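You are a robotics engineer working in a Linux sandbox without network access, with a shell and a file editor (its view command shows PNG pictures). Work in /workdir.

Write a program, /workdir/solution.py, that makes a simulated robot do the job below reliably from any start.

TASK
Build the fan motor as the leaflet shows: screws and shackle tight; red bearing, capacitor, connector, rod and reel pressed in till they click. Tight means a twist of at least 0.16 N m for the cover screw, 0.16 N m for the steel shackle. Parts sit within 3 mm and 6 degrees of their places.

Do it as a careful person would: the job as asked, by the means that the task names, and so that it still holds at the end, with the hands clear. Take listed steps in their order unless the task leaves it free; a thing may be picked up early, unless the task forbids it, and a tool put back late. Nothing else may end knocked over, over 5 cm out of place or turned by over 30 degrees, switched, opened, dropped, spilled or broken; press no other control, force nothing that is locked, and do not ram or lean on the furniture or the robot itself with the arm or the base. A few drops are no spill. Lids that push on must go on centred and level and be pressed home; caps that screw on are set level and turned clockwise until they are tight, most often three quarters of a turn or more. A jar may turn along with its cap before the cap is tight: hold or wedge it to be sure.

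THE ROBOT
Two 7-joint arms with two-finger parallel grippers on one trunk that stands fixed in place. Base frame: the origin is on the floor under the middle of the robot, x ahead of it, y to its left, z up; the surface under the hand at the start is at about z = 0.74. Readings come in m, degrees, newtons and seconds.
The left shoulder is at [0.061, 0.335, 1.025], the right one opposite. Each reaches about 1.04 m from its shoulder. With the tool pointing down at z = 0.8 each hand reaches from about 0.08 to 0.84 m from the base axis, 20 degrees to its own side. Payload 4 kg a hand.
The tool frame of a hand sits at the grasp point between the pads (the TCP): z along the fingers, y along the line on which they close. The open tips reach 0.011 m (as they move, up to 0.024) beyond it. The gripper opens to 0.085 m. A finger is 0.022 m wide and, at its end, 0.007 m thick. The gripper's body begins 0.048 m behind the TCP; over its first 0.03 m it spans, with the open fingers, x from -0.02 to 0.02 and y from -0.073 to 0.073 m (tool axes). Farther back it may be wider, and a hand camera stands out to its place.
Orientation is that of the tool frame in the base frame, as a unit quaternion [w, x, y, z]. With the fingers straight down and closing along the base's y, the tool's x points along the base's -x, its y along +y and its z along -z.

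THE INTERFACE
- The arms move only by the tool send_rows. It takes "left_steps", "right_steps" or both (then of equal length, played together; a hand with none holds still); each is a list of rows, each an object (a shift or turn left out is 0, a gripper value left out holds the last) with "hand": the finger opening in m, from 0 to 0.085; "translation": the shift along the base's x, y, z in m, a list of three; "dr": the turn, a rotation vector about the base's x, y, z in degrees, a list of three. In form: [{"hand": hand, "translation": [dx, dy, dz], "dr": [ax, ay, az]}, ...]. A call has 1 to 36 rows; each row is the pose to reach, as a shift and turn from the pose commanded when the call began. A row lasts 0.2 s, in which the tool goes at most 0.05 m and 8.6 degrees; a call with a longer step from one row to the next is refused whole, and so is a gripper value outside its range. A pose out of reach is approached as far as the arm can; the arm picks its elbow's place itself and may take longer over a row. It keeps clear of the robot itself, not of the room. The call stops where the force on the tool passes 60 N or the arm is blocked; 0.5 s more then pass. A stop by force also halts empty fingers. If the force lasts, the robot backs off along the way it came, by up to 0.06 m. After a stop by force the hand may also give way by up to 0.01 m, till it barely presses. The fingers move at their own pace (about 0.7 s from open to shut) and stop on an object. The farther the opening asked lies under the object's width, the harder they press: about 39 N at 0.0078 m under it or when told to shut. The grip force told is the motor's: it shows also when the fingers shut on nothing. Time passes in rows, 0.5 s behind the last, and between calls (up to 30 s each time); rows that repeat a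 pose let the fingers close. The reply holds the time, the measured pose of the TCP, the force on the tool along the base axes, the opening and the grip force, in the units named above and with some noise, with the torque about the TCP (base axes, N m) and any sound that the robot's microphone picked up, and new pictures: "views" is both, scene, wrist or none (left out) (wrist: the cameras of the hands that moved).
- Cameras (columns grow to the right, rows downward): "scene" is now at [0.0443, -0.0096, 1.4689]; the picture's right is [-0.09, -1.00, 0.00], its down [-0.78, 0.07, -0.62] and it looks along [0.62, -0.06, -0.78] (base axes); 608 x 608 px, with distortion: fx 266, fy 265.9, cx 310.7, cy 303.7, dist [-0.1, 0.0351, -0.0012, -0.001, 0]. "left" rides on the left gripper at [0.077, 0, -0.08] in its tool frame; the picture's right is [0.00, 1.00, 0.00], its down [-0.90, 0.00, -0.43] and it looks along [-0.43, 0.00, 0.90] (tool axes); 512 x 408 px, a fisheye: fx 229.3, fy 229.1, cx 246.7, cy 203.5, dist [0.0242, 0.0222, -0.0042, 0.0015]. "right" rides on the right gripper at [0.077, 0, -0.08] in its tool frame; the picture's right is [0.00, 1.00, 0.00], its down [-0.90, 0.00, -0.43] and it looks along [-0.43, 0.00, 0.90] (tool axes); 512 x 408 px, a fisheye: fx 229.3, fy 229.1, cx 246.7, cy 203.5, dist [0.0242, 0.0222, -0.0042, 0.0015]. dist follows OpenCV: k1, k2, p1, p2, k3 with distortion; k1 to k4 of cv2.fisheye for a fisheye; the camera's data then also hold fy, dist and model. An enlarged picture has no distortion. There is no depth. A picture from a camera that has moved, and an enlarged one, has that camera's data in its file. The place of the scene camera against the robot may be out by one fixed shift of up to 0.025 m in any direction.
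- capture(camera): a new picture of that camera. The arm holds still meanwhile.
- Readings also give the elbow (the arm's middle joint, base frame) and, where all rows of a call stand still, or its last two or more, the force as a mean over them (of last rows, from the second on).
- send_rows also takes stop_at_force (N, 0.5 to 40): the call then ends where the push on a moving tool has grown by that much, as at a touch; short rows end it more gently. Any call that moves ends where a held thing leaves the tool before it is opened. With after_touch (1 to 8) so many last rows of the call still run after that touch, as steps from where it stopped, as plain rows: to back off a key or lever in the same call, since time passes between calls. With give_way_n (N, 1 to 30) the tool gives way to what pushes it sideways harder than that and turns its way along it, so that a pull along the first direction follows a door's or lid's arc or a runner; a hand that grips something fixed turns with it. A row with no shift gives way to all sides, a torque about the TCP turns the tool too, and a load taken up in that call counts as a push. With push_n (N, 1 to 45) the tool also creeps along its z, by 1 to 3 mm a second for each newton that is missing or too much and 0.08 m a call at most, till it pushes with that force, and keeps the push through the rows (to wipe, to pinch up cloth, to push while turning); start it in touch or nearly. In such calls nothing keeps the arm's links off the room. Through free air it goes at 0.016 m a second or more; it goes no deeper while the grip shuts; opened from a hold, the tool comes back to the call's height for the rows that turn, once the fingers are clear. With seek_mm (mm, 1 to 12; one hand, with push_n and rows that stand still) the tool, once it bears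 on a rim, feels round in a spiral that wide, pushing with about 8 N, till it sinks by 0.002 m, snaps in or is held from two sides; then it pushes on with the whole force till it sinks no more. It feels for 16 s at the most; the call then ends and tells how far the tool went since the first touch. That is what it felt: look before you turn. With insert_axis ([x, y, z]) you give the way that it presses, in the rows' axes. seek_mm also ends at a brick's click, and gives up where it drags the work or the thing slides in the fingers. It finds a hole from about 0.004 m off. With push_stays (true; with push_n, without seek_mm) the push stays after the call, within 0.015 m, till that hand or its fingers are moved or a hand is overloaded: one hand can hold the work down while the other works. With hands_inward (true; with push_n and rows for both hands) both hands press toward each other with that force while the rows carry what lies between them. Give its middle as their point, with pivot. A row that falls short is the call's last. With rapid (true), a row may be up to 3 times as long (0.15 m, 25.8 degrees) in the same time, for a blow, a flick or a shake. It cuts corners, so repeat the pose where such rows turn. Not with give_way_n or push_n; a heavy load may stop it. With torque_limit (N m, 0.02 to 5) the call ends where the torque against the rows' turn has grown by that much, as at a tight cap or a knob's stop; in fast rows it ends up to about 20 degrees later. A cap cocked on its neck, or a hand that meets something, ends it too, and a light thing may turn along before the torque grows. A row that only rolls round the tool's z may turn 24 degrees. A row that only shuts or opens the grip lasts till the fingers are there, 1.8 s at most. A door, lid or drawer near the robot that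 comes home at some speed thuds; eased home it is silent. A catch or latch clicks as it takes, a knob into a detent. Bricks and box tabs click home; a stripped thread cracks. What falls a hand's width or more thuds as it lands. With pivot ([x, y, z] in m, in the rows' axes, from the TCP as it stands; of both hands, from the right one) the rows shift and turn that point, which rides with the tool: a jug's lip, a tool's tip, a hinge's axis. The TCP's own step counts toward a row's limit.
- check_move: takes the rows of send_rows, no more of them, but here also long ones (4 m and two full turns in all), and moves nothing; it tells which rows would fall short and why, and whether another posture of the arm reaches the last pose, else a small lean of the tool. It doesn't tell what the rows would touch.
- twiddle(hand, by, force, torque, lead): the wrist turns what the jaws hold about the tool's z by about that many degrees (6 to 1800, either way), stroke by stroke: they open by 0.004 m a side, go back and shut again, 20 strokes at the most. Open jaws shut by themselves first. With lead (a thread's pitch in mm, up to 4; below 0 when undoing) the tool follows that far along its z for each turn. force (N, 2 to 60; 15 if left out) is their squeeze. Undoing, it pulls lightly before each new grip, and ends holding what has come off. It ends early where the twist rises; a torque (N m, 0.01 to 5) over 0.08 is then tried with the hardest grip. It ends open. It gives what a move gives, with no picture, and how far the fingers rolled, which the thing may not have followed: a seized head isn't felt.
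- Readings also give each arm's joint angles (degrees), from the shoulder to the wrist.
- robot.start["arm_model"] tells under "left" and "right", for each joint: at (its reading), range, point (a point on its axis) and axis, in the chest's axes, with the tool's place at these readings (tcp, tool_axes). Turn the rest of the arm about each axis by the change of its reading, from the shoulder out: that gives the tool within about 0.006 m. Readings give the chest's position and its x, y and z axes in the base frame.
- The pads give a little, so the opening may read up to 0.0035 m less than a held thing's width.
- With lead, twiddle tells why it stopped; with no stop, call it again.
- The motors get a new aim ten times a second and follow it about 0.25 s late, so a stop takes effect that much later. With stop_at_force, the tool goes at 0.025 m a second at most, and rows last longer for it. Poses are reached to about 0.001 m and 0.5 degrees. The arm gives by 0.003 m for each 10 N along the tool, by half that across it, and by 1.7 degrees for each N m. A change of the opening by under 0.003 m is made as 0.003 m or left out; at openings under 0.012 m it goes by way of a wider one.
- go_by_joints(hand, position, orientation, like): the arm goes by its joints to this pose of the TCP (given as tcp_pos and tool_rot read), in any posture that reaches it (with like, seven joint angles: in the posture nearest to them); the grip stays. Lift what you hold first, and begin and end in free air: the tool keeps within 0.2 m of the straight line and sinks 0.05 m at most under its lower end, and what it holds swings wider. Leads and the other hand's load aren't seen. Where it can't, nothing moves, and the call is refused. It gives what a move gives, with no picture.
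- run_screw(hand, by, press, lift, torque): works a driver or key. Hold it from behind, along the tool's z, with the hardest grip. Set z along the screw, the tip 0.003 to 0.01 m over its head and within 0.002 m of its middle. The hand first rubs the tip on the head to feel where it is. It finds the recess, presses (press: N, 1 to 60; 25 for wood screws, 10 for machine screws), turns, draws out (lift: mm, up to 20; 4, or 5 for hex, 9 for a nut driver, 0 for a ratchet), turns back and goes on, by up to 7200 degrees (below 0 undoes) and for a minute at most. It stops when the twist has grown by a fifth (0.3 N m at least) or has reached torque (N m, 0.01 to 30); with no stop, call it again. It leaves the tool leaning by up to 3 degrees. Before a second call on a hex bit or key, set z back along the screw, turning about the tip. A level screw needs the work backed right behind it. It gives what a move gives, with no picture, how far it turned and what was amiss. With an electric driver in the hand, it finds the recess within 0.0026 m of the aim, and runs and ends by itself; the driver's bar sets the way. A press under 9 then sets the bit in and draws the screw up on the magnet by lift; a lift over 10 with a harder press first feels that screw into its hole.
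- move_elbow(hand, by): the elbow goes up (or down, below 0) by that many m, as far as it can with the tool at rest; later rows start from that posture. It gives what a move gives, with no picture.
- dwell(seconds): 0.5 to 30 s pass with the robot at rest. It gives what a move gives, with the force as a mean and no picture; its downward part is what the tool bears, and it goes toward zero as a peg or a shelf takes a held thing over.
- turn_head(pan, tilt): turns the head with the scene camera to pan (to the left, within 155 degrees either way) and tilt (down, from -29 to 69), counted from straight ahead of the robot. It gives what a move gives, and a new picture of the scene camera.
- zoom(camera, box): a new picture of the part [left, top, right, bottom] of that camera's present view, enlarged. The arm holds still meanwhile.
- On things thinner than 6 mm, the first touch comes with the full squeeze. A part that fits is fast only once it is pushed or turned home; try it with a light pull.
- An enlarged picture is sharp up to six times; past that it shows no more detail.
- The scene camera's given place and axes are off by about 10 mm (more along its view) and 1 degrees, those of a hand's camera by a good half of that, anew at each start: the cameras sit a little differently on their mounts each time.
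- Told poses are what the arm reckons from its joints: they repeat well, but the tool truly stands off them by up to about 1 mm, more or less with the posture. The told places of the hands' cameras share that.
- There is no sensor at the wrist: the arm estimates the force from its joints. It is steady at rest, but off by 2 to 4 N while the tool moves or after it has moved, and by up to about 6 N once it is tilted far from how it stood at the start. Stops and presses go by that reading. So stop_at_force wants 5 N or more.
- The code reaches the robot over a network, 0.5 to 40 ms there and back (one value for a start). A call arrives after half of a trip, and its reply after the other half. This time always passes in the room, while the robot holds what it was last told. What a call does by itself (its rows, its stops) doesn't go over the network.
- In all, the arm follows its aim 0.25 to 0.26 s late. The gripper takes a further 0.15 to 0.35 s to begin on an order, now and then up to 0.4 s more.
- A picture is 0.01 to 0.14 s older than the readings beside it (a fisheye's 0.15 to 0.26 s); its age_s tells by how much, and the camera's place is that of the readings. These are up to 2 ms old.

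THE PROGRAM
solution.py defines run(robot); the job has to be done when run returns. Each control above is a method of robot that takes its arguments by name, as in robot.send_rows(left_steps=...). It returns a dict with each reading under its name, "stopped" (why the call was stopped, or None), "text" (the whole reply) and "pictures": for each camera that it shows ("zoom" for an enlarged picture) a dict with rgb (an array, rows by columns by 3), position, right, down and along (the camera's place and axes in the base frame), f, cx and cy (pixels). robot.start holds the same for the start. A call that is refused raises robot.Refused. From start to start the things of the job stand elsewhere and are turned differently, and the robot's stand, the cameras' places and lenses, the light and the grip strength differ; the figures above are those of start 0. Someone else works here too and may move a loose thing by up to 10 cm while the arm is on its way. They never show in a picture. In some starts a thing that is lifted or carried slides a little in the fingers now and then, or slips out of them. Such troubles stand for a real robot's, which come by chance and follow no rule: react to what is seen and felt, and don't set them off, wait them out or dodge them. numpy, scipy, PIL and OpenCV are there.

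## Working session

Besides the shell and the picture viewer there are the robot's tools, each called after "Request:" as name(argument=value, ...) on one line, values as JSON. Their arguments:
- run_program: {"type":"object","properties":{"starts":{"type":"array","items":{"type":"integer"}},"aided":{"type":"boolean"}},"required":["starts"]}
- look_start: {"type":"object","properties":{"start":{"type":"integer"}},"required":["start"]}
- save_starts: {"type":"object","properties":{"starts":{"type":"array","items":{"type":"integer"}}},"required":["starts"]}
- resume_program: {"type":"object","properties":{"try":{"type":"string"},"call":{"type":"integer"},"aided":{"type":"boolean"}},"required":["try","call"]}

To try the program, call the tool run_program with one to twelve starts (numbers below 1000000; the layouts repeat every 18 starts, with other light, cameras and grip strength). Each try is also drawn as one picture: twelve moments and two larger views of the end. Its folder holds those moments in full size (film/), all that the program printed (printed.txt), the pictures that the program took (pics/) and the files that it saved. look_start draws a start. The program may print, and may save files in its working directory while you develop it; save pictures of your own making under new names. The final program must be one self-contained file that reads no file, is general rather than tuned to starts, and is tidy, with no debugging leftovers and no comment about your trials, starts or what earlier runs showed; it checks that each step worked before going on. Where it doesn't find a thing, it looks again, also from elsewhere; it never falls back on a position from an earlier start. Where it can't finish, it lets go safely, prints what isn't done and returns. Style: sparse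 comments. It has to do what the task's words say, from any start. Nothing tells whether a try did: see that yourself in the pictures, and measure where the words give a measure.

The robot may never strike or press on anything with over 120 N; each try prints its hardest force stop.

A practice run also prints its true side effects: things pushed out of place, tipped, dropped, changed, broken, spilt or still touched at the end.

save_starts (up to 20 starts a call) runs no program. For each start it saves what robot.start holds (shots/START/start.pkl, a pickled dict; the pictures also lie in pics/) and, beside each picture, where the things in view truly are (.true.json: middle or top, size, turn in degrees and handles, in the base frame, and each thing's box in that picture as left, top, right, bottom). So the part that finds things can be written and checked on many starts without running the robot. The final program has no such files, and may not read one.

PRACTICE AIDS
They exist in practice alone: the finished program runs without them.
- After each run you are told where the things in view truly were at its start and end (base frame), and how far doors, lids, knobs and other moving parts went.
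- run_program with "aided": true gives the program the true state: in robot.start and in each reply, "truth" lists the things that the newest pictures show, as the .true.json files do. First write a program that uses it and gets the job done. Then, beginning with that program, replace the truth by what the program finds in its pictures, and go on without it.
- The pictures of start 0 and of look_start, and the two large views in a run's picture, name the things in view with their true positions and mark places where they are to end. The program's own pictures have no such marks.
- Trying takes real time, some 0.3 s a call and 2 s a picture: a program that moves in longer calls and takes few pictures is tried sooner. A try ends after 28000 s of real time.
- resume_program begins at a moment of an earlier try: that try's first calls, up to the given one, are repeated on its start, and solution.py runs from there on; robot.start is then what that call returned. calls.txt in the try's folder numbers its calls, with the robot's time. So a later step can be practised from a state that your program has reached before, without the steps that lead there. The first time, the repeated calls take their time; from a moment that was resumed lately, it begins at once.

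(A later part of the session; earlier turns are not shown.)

```bash
cd /workdir; cat src/i_hands.py src/j_job.py
```

```text
# ---------------------------------------------------------------- picking up and putting down

# Poses in the tool's frame: the one believed, and the one that the picture gave when it was last taken.
Load = namedtuple("Load", "name width pose pictured match")
IN_HAND = (0.3, 0.005, 0.3, 0, 0.5, 0.1)


def widest_play(ground, name, tool, width, most):
    """How far each finger can open beyond a thing, with some room to spare."""
    for play in np.arange(most, 3, -1.5):
        if clearance(ground, tool.R, tool.p, width, play, slack=2)[0] > floor_margin(name) - 1:
            return play
    return 3


class Hands(Workshop):
    def recheck(self, arm, name, pose):
        """The pose of a thing right under the hand, if it is still there."""
        shape, point = SHAPES[name], pose(SHAPES[name].middle)
        piece = self.finder.piece(arm.view(point, min(shape.radius + 14, 115)), name, point, 12)
        slid = [found for _, found in sweep(piece, shape, [pose], 5, np.clip(shape.radius / 25, 0.4, 1))]
        fits = [refine([piece], shape, start, 1.8, (1e3, 1e3, 0.01, 0, 0, 1e3)) for start in [pose] + slid]
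        score, found = max(((likeness(piece, name, fit), fit) for fit in fits), key=lambda f: f[0])
        log("  recheck", name, score, found.p - pose.p)  #dev
        keep("recheck", piece, [(name, found)], before=pose)  #dev
        if score < 0.8 * LIKELY:
            raise Trouble(f"the {name} is no longer where it was")
        self.places[name] = found
        return found

    def pick(self, plan):
        arm, name, ground = plan.arm, plan.name, self.bench.relief(plan.name)
        tool = plan.start @ plan.grasp
        room = clearance(ground, tool.R, tool.p, plan.width, 3)[0]
        self.travel(arm, way_in(tool, 45), plan.width + 2 * widest_play(ground, name, tool, plan.width, 9))
        pose = self.recheck(arm, name, plan.start)
        tool = pose @ plan.grasp
        arm.move(way_in(tool, 40))
        if all(arm.feel(way_in(tool, 3), force) > 2.5 for force in (7, 10)):
            raise Trouble(f"the fingers met something on the way to the {name}")
        arm.settle(way_in(tool, 2.5), lift=0.4)
        if room < 1.2:
            arm.feel(tool - 4 * Z, 6)
            higher = arm.pose.p[2] - tool.p[2] + room
            log("  touch", higher, room, arm.read("wrist_force"))  #dev
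            arm.move(arm.aim + 1.0 * Z)
            pose = self.recheck(arm, name, pose)
            arm.settle(pose @ plan.grasp + (np.clip(higher, -2.5, 2.5) + 0.5 - room) * Z, lift=0)
        else:
            arm.move(tool)
        self.close_on(arm, name, plan.width, pose)
        arm.move(way_in(arm.aim, 30), step=15)

    def close_on(self, arm, name, width, pose):
        """Grips a thing and measures how it sits between the pads."""
        shape = SHAPES[name]
        arm.grip(0)
        log("  grip", name, arm.width, width, arm.pose.p, arm.pose.R[:, 2], *told(self, name, pose))  #dev
        if not width - 3.6 < arm.width < width + 1.8:
            raise Trouble(f"the fingers did not close on the {name}")
        del self.places[name]
        view = self.sight(arm, name, pose(shape.middle), min(shape.radius + 10, 100))
        pose = refine([view], shape, pose, 2, (0.3, 0.3, 0.01, 0, 0, 100))
        pictured = refine([view], shape, pose, 0.6, IN_HAND, arm.pose.R)
        arm.load = Load(name, width, arm.pose.inv() @ pose, arm.pose.inv() @ pictured, support([view], shape, pictured))
        log("  held", arm.load.pose(shape.middle), arm.load.pictured(shape.middle), pose.tilt, arm.load.match)  #dev
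        keep("held", view, [(name, pose)])  #dev

    def holds(self, arm):
        return arm.load is not None and arm.width > arm.load.width - 4.5

    def gauge(self, arm):
        """Notes how far the load has slid in the fingers."""
        load, tool = arm.load, arm.pose
        if not self.holds(arm):
            raise Trouble(f"the {load.name} has left the fingers")
        shape, expected = SHAPES[load.name], tool @ load.pictured
        view = arm.view(expected(shape.middle), min(shape.radius + 16, 100))
        found = refine([view], shape, expected, 1.2, IN_HAND, tool.R)
        if support([view], shape, found) < 0.85 * load.match:
            pads = tool((finger_tip(load.width) - 5) * Z)
            starts = [expected.turned(turn(tool.R[:, 1], a), pads) - down * Z
                      for a in spread(6, 12, 20, 30) for down in (0, 3, 6, 10)]
            fits = [refine([view], shape, pose, 2, IN_HAND, tool.R) for _, pose in sweep(view, shape, starts, 4, 0.6)[:5]]
            found = max([found] + fits, key=lambda pose: support([view], shape, pose) + 0.05 * (pose is found))
        shift = np.linalg.norm(view.project(found(shape.skin)) - view.project(expected(shape.skin)), axis=1)
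        shift = shift.mean() / view.scale(found.p)
        log("  gauge", shift, tool.inv()(found(shape.middle)) - load.pictured(shape.middle), rotvec(tool.R.T @ found.R @ load.pictured.R.T), support([view], shape, found), arm.width)  #dev
        keep("gauge", view, [(load.name, found)], before=expected)  #dev
        if shift > 0.3:
            pictured = tool.inv() @ found
            arm.load = load._replace(pose=pictured @ load.pictured.inv() @ load.pose, pictured=pictured)
        log("  in hand", *told(self, load.name, arm.pose @ arm.load.pose))  #dev

    def release(self, arm, lands=None):
        load, ground = arm.load, self.bench.relief()
        arm.grip(load.width + 2 * widest_play(ground, load.name, arm.pose + 2 * Z, load.width, 6))
        self.places[load.name], arm.load = lands or arm.pose @ load.pose, None
        arm.move(way_in(arm.aim, 45), step=20)

    def put_down(self, arm, target):
        self.travel(arm, target @ arm.load.pose.inv() + 25 * Z)
        self.gauge(arm)
        tool = target @ arm.load.pose.inv()
        arm.move(tool + 12 * Z)
        arm.feel(tool - 3 * Z, 6)
        arm.move(arm.aim + 0.6 * Z)
        log("  put", (arm.pose @ arm.load.pose).p - target.p)  #dev
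        self.release(arm, target)

    def recover(self, arm):
        """Empties a hand without dropping anything and lifts it clear."""
        arm.aim = arm.pose
        if arm.load and not self.holds(arm):
            shape, last = SHAPES[arm.load.name], arm.pose @ arm.load.pose
            self.places[arm.load.name] = self.bench.relief().rest(shape, last.R, last(shape.middle))
            arm.load = None
        if arm.load:
            shape, ground = SHAPES[arm.load.name], self.bench.relief()
            arm.move(way_in(arm.aim, 30), step=15)
            held = arm.pose @ arm.load.pose
            for place in free_places(ground, self.bench.board, min(shape.radius, 80), 4):
                target = held + flat(place - held(shape.middle))
                target -= ground.gap(target(shape.skin)) * Z
                tool = target @ arm.load.pose.inv()
                if clearance(ground, tool.R, tool.p, arm.load.width, 3)[0] > -8 and arm.reaches([tool]):
                    return self.put_down(arm, target)
            arm.feel(arm.aim - 170 * Z)
            self.release(arm)
        elif norm(arm.pose.p - arm.park.p) > 20:
            if arm.read("grasp_force") > 5 and arm.width > 2:
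                arm.grip(arm.width + 10)
            arm.move(arm.aim - 60 * arm.aim.R[:, 2] if arm.aim.R[2, 2] > -0.45 else way_in(arm.aim, 30), step=20)
# ---------------------------------------------------------------- the job

# Seats are poses on the host. Entries are heights over the seat at which a part meets a narrow fit; it may be let
# go as high as drop, and a part that clicks in stands as high as proud before that.
Step = namedtuple("Step", "name host seats entries drop proud", defaults=(0, 0))
LOWER_STEPS = [
    Step("red bearing", "base", [Pose(4 * Z)], (5,), drop=3.2, proud=3),
    Step("ring", "base", [Pose(22 * Z)], (7,), drop=5),
    Step("stator", "base", [Pose(5.5 * Z)], (16, 8.5)),
    Step("spacer", "stator", [Pose(34.4 * Z)], (60,)),
    Step("blue bearing", "stator", [Pose(42.4 * Z)], (52,)),
    Step("cover", "base", [Pose(29 * Z)], (10, 1)),
    *(Step(name, "cover", EARS, (7,), drop=3.2) for name in SCREWS),
]
UPPER_STEPS = [
    Step("bracket", "stator", [Pose(53.5 * Z)], (41,)),
    *(Step(name, "bracket", [Pose((0, POCKETS[name], 9.3))], (4,), proud=2) for name in ("connector", "capacitor")),
    Step("rod", "stator", [Pose(73 * Z)], (21.5,), proud=5),
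    Step("canopy", "rod", [Pose(-14.5 * Z)], (97,), drop=26),
    Step("shackle", "rod", [Pose(130.5 * Z)], (8,)),
    Step("reel", "shackle", [Pose((-18, 0, 39.5), ON_SIDE)], (28,), proud=3),
]
SCREW_TRAVEL, SHACKLE_TRAVEL = 5, 5
TIGHT = 0.26
FROM_BEHIND = Pose(180 * Z, DOWN)


def misfit(name, pose, seat):
    """How far a part is from a seat, in shares of what may pass."""
    middle = SHAPES[name].middle
    turning = min(norm(rotvec(pose.R @ R @ seat.R.T)) for R in SYMMETRIES[name])
    if len(SYMMETRIES[name]) >= 24 or name == "shackle":
        turning = min(angle(pose.R[:, 2], way * seat.R[:, 2]) for way in ((1, -1) if name == "reel" else (1,)))
    lenient = 2 if name in SCREWS else 1
    return max(norm(pose(middle) - seat(middle)) / 2.8, turning / 5 / lenient, (name == "cover") * turning / 1.5)


class Job(Hands):
    def seats(self, step):
        seats = [self.places[step.host] @ seat for seat in step.seats]
        return [seat for seat in seats if step.name not in SCREWS
                or all(norm(seat.p - self.places[name].p) > 20 for name in SCREWS if name in self.mounted)]

    def attempt(self, what, action, tries):
        """Repeats an action till it reports that it is done, emptying the hands after each mishap."""
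        for _ in range(tries):
            checkpoint(self, what)  #dev
            try:
                if action():
                    return
            except Trouble as trouble:
                print(f"{what}: {trouble}")
                log("TROUBLE", what, trouble)  #dev
                self.clear_hands()
        raise Trouble(f"{what} did not succeed")

    def clear_hands(self):
        for arm in sorted(self.arms, key=lambda arm: arm.load is not None):
            for _ in range(2):
                with contextlib.suppress(Trouble):
                    self.recover(arm)
                    if self.other(arm).load:
                        self.park(arm)
                    break

    def mount(self, step):
        """Moves a part toward its seat; True once it sits there."""
        name = step.name
        self.locate(name)
        arm = self.arm_for(self.places[name](SHAPES[name].middle))
        seat = min(self.seats(step), key=lambda seat: misfit(name, self.places[name] - step.proud / 2 * Z, seat))
        clicks = self.clicks()
        if misfit(name, self.places[name] - step.proud / 2 * Z, seat) > 1:
            planner = Planner(self.arms, self.bench, name, self.seats(step), step.drop, arm)
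            plan = planner.plan(self.make_ready, step.entries[0])
            log("plan", name, plan.arm.side, plan.final, plan.width, (plan.start @ plan.grasp).R[:, 2], (plan.target @ plan.grasp).R[:, 2], plan.target.p)  #dev
            arm = plan.arm
            self.pick(plan)
            if not plan.final:
                self.put_down(arm, plan.target)
                return False
            seat = self.insert(arm, step, self.places[step.host].inv() @ plan.target)
            if name == "shackle":
                seat = self.screw_on_shackle(arm)
            self.release(arm, seat)
        if step.proud and self.clicks() == clicks:
            self.press(arm, name, seat)
        self.verify(arm, name, seat)
        self.mounted.append(name)
        return True

    def clicks(self):
        return sum(arm.clicks for arm in self.arms)

    def insert(self, arm, step, on_host):
        """Lowers the load into a seat on its host, and returns that seat."""
        shape = SHAPES[step.name]
        large = shape.radius > 55 and step.name != "rod"
        for _ in range(3):
            seat, ground = self.places[step.host] @ on_host, self.bench.relief()
            tool = seat @ arm.load.pose.inv()
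            aside = -0.9 * shape.high[1] * large * flat(tool.R[:, 0])
            over = 18 + max(step.entries[0], *(-ground.widened(6).gap(seat(shape.skin) + shift) for shift in (aside, 0)))
            self.travel(arm, tool + aside + over * Z)
            self.measure_motor(arm)
            if step.host != "base" or not large:
                middle = (self.places[step.host] @ on_host)(shape.middle)
                self.measure(arm, step.host, np.r_[middle[:2], self.bench.relief().widened(6).at(middle)], 32)
            self.gauge(arm)
            seat = self.places[step.host] @ on_host
            if self.lower(arm, step, seat @ arm.load.pose.inv(), over):
                return seat
            arm.move(arm.aim.at_height(tool.p[2] + over), step=15)
        raise Trouble(f"the {step.name} does not go into its place")

    def lower(self, arm, step, tool, over):
        hand_down = -clearance(self.bench.relief(), tool.R, tool.p, arm.load.width, 0.5)[0]
        if hand_down > step.drop + 1.5:
            raise Trouble(f"the fingers are in the way of the {step.name}")
        end, enough = max(hand_down, -2), max(hand_down, step.proud, 0) + 1.6
        arm.move(tool + over * Z, tool + (step.entries[0] + 6) * Z, step=15)
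        for entry, below in zip(step.entries, step.entries[1:] + (None,)):
            arm.settle(tool + (entry + 3) * Z)
            log("  settled", arm.pose.p - tool.p, rotvec(arm.pose.R @ tool.R.T), *told(self, step.name, arm.pose @ arm.load.pose, step.host))  #dev
            height, limit = (end, enough) if below is None else (below + 3, below + 4.5)
            for force in (7, 11, None, 11):
                if force:
                    arm.feel(arm.aim.at_height(tool.p[2] + height), force)
                else:
                    reply = arm.send([arm.aim] * 4, push_n=12, seek_mm=3, insert_axis=[0, 0, -1])
                    log("  seek", reply["text"].split("\n")[0], reply["stopped"])  #dev
                log("  lowered", force, arm.pose.p - tool.p, height, limit, arm.read("wrist_force"))  #dev
                if not self.holds(arm):
                    raise Trouble(f"the {step.name} has left the fingers")
                if arm.pose.p[2] - tool.p[2] < limit:
                    break
            else:
                return False
        if step.proud and hand_down < -1:
            arm.send([arm.aim] * 10, push_n=24)
            log("  pushed", arm.pose.p - tool.p, arm.read("wrist_force"), arm.clicks)  #dev
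            arm.move(arm.aim + 2 * Z)
        return True

    def press(self, arm, name, seat):
        """Presses a part home with the shut fingers."""
        top = np.r_[seat(SHAPES[name].middle)[:2], seat(SHAPES[name].corners)[:, 2].max()]
        ground, clicks = self.bench.relief(name), self.clicks()
        tools = [Pose(top + finger_tip(0) * Z, tool_turn(tool_yaw(arm.aim.R) + a)) for a in spread(*range(15, 181, 15))]
        tool = next((q for q in tools if clearance(ground, q.R, q.p, 0, 0, slack=2)[0] > 2 and arm.reaches([q])), None)
        if tool is None:
            raise Trouble(f"the fingers cannot press the {name}")
        self.travel(arm, tool + 14 * Z, 0)
        arm.settle(tool + 9 * Z)
        arm.feel(tool - 3 * Z)
        log("  on top", arm.pose.p - tool.p)  #dev
        for force in (25, 42):
            arm.send([arm.aim] * 10, push_n=force)
            log("  pressed", arm.pose.p - tool.p, arm.read("wrist_force"), self.clicks() - clicks)  #dev
            if self.clicks() > clicks:
                break
        arm.move(tool + 45 * Z, step=20)
        arm.grip(50)

    def verify(self, arm, name, seat):
        shape = SHAPES[name]
        view = self.sight(arm, name, seat(shape.middle), min(shape.radius + 10, 100))
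        tilting = 1e3 if name in SCREWS else 0.02
        found = refine([view], shape, seat, 2.5, (tilting, tilting, 0.002, 0, 0, 1), rounds=8)
        log("verify", name, found(shape.middle) - seat(shape.middle), found.tilt, found.yaw - seat.yaw, misfit(name, found, seat), support([view], shape, found), *told(self, name, found))  #dev
        keep("verify", view, [(name, found)], before=seat)  #dev
        if misfit(name, found, seat) > 1 or support([view], shape, found) < 0.2:
            self.places[name] = found
            raise Trouble(f"the {name} does not sit in its place")
        self.places[name] = seat

    # ------------------------------------------------------------ the shackle

    def hold_rod(self, arm):
        """Takes the rod from the side, below the other hand, so that it cannot turn."""
        rod = self.places["rod"]
        turns = [tool_turn(-arm.sign * a, turn(Z, -arm.sign * a) @ unit((1, 0, -dip))) for a in range(30, 121, 15) for dip in (0.2, 0.35)]
        tools = sorted((Pose(rod(93 * Z) - 10 * R[:, 2], R) for R in turns), key=lambda q: arm.strain(q.R, q.p) - q.R[2, 2])
        for tool in tools:
            back = tool.R[:, 2]
            if arm.reaches([Pose(tool.p - 170 * back, arm.park.R).at_height(1060), tool - 170 * back, tool]):
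                break
        else:
            raise Trouble("the other hand does not reach the rod")
        arm.move(Pose(tool.p - 170 * back, arm.park.R).at_height(1060), tool - 170 * back, tool - 70 * back, width=50)
        view = self.sight(arm, "rod", rod(100 * Z), 40)
        tool += refine([view], SHAPES["rod"], rod, 4, (1e3, 1e3, 1e3, 0.1, 0.1, 1e3)).p - rod.p
        arm.move(tool, step=20)
        arm.settle(tool)
        arm.grip(0)
        log("  rod held", arm.width, arm.read("wrist_force"), back, arm.read("joint angles"))  #dev

    def turn_till_tight(self, arm, axis, rest):
        """Turns on in small steps till the torque shows that a thread is tight."""
        for _ in range(7):
            twist = arm.twist() - rest
            log("    twist", twist, arm.read("wrist_force"), arm.roll, arm.pose.p)  #dev
            if twist > TIGHT:
                return True
            arm.send([arm.aim.turned(turn(Z, -7), axis)] * 2)
        return False

    def screw_on_shackle(self, arm):
        holder, width = self.other(arm), arm.load.width
        self.hold_rod(holder)
        start = arm.pose @ arm.load.pose
        axis, turned = start.p, 0
        for _ in range(14):
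            rest, yaw = arm.twist(), tool_yaw(arm.pose.R)
            by = np.clip(arm.roll + 125, 8, 270)
            rows = [arm.aim.turned(turn(Z, -a), axis) - (0.8 + 1.75 * a / 360) * Z for a in np.linspace(0, by, int(by / 8) + 2)]
            stopped = arm.send(rows + rows[-1:], torque_limit=0.22)["stopped"]
            turned += (yaw - tool_yaw(arm.pose.R) + 20) % 360 - 20
            log("  stroke", turned, (arm.pose @ arm.load.pose).p - start.p, stopped, arm.read("wrist_force"), rest, arm.roll, *told(self, "shackle", arm.pose @ arm.load.pose))  #dev
            if stopped and self.turn_till_tight(arm, axis, rest):
                break
            arm.move(arm.aim + 0.8 * Z)
            if arm.roll < -60:
                held = arm.pose
                arm.grip(56)
                arm.send([held.turned(turn(Z, a), axis) for a in np.linspace(7.5, 180, 24)])
                arm.grip(0)
                if not width - 3.6 < arm.width < width + 3:
                    raise Trouble("the shackle has left the stud")
        else:
            raise Trouble("the shackle does not get tight")
        tight = arm.pose @ arm.load.pose
        arm.send([arm.aim.turned(turn(Z, 1), axis)])
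        holder.grip(50)
        holder.move(holder.aim - 170 * holder.aim.R[:, 2])
        holder.move(Pose(holder.aim.p, holder.park.R).at_height(1060), holder.park)
        rod = self.places["rod"]
        return Pose(rod((130.5 - SHACKLE_TRAVEL) * Z), turn(Z, tight.yaw))

    # ------------------------------------------------------------ the screws

    def hand_over(self, giver, grasp, axis):
        """Passes the screwdriver to the other hand, which takes it with this grasp."""
        taker, shape, board = self.other(giver), SHAPES["driver"], self.bench.board
        toward = np.sign(axis[1])
        sideways, lengthways = tool_turn(90 * toward, axis * (1, 1, -1)), tool_turn(180, -axis)
        driver = Pose(board((-40, -170 * toward, 230)) - 124 * axis, sideways @ GRASPS["driver"].R[0].T)
        if grasp is FROM_BEHIND:
            self.travel(giver, driver @ giver.load.pose.inv())
        else:
            self.travel(giver, Pose(driver(FROM_BEHIND.p), lengthways))
        driver, R = giver.pose @ giver.load.pose, lengthways if grasp is FROM_BEHIND else sideways
        tool = Pose(driver(grasp.p[2] * Z) - abs(grasp.p[0]) * R[:, 2], R)
        for back, reach in ((130, 0), (55, 5), (15, 2)):
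            taker.move(tool - back * R[:, 2], width=56)
            if not reach:
                continue
            view = taker.view(driver(140 * Z), 60).around(driver(140 * Z), 120, [giver.pose(hand_triangles(giver.width))])
            found = refine([view], shape, driver, reach, (0.3, 0.3, 1e3, 0.1, 0.1, 3), driver.R, 9)
            log("  handover", found(grasp.p) - driver(grasp.p), support([view], shape, found))  #dev
            keep("handover", view, [("driver", found)], before=driver)  #dev
            tool += found(grasp.p[2] * Z) - driver(grasp.p[2] * Z)
            driver = found
        taker.settle(tool)
        taker.grip(0)
        log("  taken", taker.width, taker.read("wrist_force"), giver.read("wrist_force"))  #dev
        if not 22 < taker.width < 36 or not self.holds(giver):
            raise Trouble("the other hand missed the screwdriver")
        giver.grip(56)
        held = taker.pose.inv() @ driver
        giver.load, taker.load = None, Load("driver", taker.width, held, held, 0.4)
        giver.move(giver.aim - 110 * giver.aim.R[:, 2])
        giver.move(Pose(giver.aim.p, tool_turn(tool_yaw(giver.aim.R))) + 60 * giver.sign * Y, giver.park)
        return taker

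    def aim_driver(self, arm, name):
        """Measures the screw's head and the driver's tip from just above it; returns the middle of the head."""
        shape = SHAPES["driver"]
        head = self.places[name](SHAPES[name].high[2] * Z)
        R = tool_turn(bearing_of(head - arm.shoulder) + 180)
        self.travel(arm, Pose(head + 22 * Z - R @ arm.load.pose.p, R))
        if not self.holds(arm):
            raise Trouble("the screwdriver has left the fingers")
        driver = arm.pose @ arm.load.pose
        views = [arm.view(driver(80 * Z), 70), arm.view(driver(8 * Z), 28)]
        fits = [refine(views, shape, driver - slid * Z, 4, (0.02, 0.02, 1e3, 0.3, 0.3, 0.3), driver.R, 8) for slid in (0, 6, 12)]
        found = max(fits, key=lambda pose: support(views, shape, pose))
        arm.load = arm.load._replace(pose=arm.pose.inv() @ found, pictured=arm.pose.inv() @ found)
        log("  tip", arm.load.pose.p, found.tilt, support(views, shape, found))  #dev
        [keep("tip", v, [("driver", found)], before=driver) for v in views]  #dev
        self.measure_motor(arm)
        self.measure(arm, name, self.places[name](14 * Z), 20)
        return self.places[name](SHAPES[name].high[2] * Z)

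    def drive(self, arm, name):
        """Turns a screw in, stroke by stroke; False if the bit needs setting in anew."""
        head = self.aim_driver(arm, name)
        tip = arm.load.pose.p
        first = tool_yaw(arm.pose.R) + 136 - arm.roll

        def at(turned, z):
            R = tool_turn(first - turned)
            return Pose(np.r_[head[:2], z] - R @ tip, R)

        arm.move(at(0, head[2] + 8))
        arm.settle(at(0, head[2] + 3))
        arm.feel(at(0, head[2] - 5), 5)
        depths = [arm.pose(tip)[2]]
        log("  on head", arm.pose(tip) - head, arm.roll, arm.read("wrist_force"))  #dev
        arm.move(arm.aim + 4 * Z)
        arm.settle(at(0, depths[0] + 3), lift=0.5)
        rest, tight = arm.twist(), False
        while len(depths) < 5 or depths[-1] < depths[-4] - 0.8:
            z = min(depths) - 4.5
            arm.send([at(0, z + above) for above in (4, 2, 0, 0)])
            stopped = arm.send([at(22.7 * k, z - 0.05 * k) for k in range(1, 13)], torque_limit=0.2)["stopped"]
            depths.append(arm.pose(tip)[2])
            log("  stroke", arm.pose(tip) - head, arm.read("wrist_force"), arm.read("torque")[2] - rest, arm.roll, stopped and stopped[:60], *told(self, name, self.places[name]))  #dev
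            if stopped:
                tight = self.holds(arm) and self.turn_till_tight(arm, head, rest)
                arm.send([arm.aim.turned(turn(Z, 6), head)])
                break
            above = depths[-1] + 5.5
            arm.send([at(272.4, above - 3)] + [at(22.7 * k, above) for k in range(12, -1, -1)])
        arm.move(arm.aim + 25 * Z, step=15)
        cover = self.places["cover"]
        lowest = cover.p[2] + EARS[0].p[2] - SCREW_TRAVEL
        self.places[name] = self.places[name].at_height(max(lowest, self.places[name].p[2] - depths[0] + depths[-1] + 1))
        log("  driven", tight, depths[-1] - cover.p[2])  #dev
        return tight and depths[-1] < lowest + SHAPES[name].high[2]

    def tighten_screws(self):
        self.locate("driver")
        home = levelled("driver", self.places["driver"])
        self.driver_home = self.driver_home or home
        plan = Planner(self.arms, self.bench, "driver", [self.driver_home], 0, self.arms[1]).plan(self.make_ready, 0)
        self.pick(plan)
        if self.untight:
            axis = unit((0, -plan.arm.sign, 1))
            arm = self.hand_over(plan.arm, FROM_BEHIND, axis)
            for name in list(self.untight):
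                if any(self.drive(arm, name) for _ in range(4)):
                    self.untight.remove(name)
            self.hand_over(arm, plan.grasp, axis)
        self.put_down(plan.arm, plan.target)
        return not self.untight

    def build(self):
        self.driver_home, self.untight = None, list(SCREWS)
        self.begin()
        for step in LOWER_STEPS:
            self.attempt(f"fitting the {step.name}", lambda: self.mount(step), 9)
        self.attempt("tightening the screws", self.tighten_screws, 3)
        for step in UPPER_STEPS:
            self.attempt(f"fitting the {step.name}", lambda: self.mount(step), 9)


def run(robot):
    job = Job(robot)
    try:
        job.build()
        print("The fan motor is built.")
    except Trouble as trouble:
        missing = [step.name for step in LOWER_STEPS + UPPER_STEPS if step.name not in job.mounted]
        print(f"Giving up: {trouble}. Not fitted: {', '.join(missing)}. Not tight: {', '.join(job.untight) or 'nothing'}.")
    if job.bench:
        job.clear_hands()
        for arm in job.arms:
            with contextlib.suppress(Trouble):
                job.park(arm)
```

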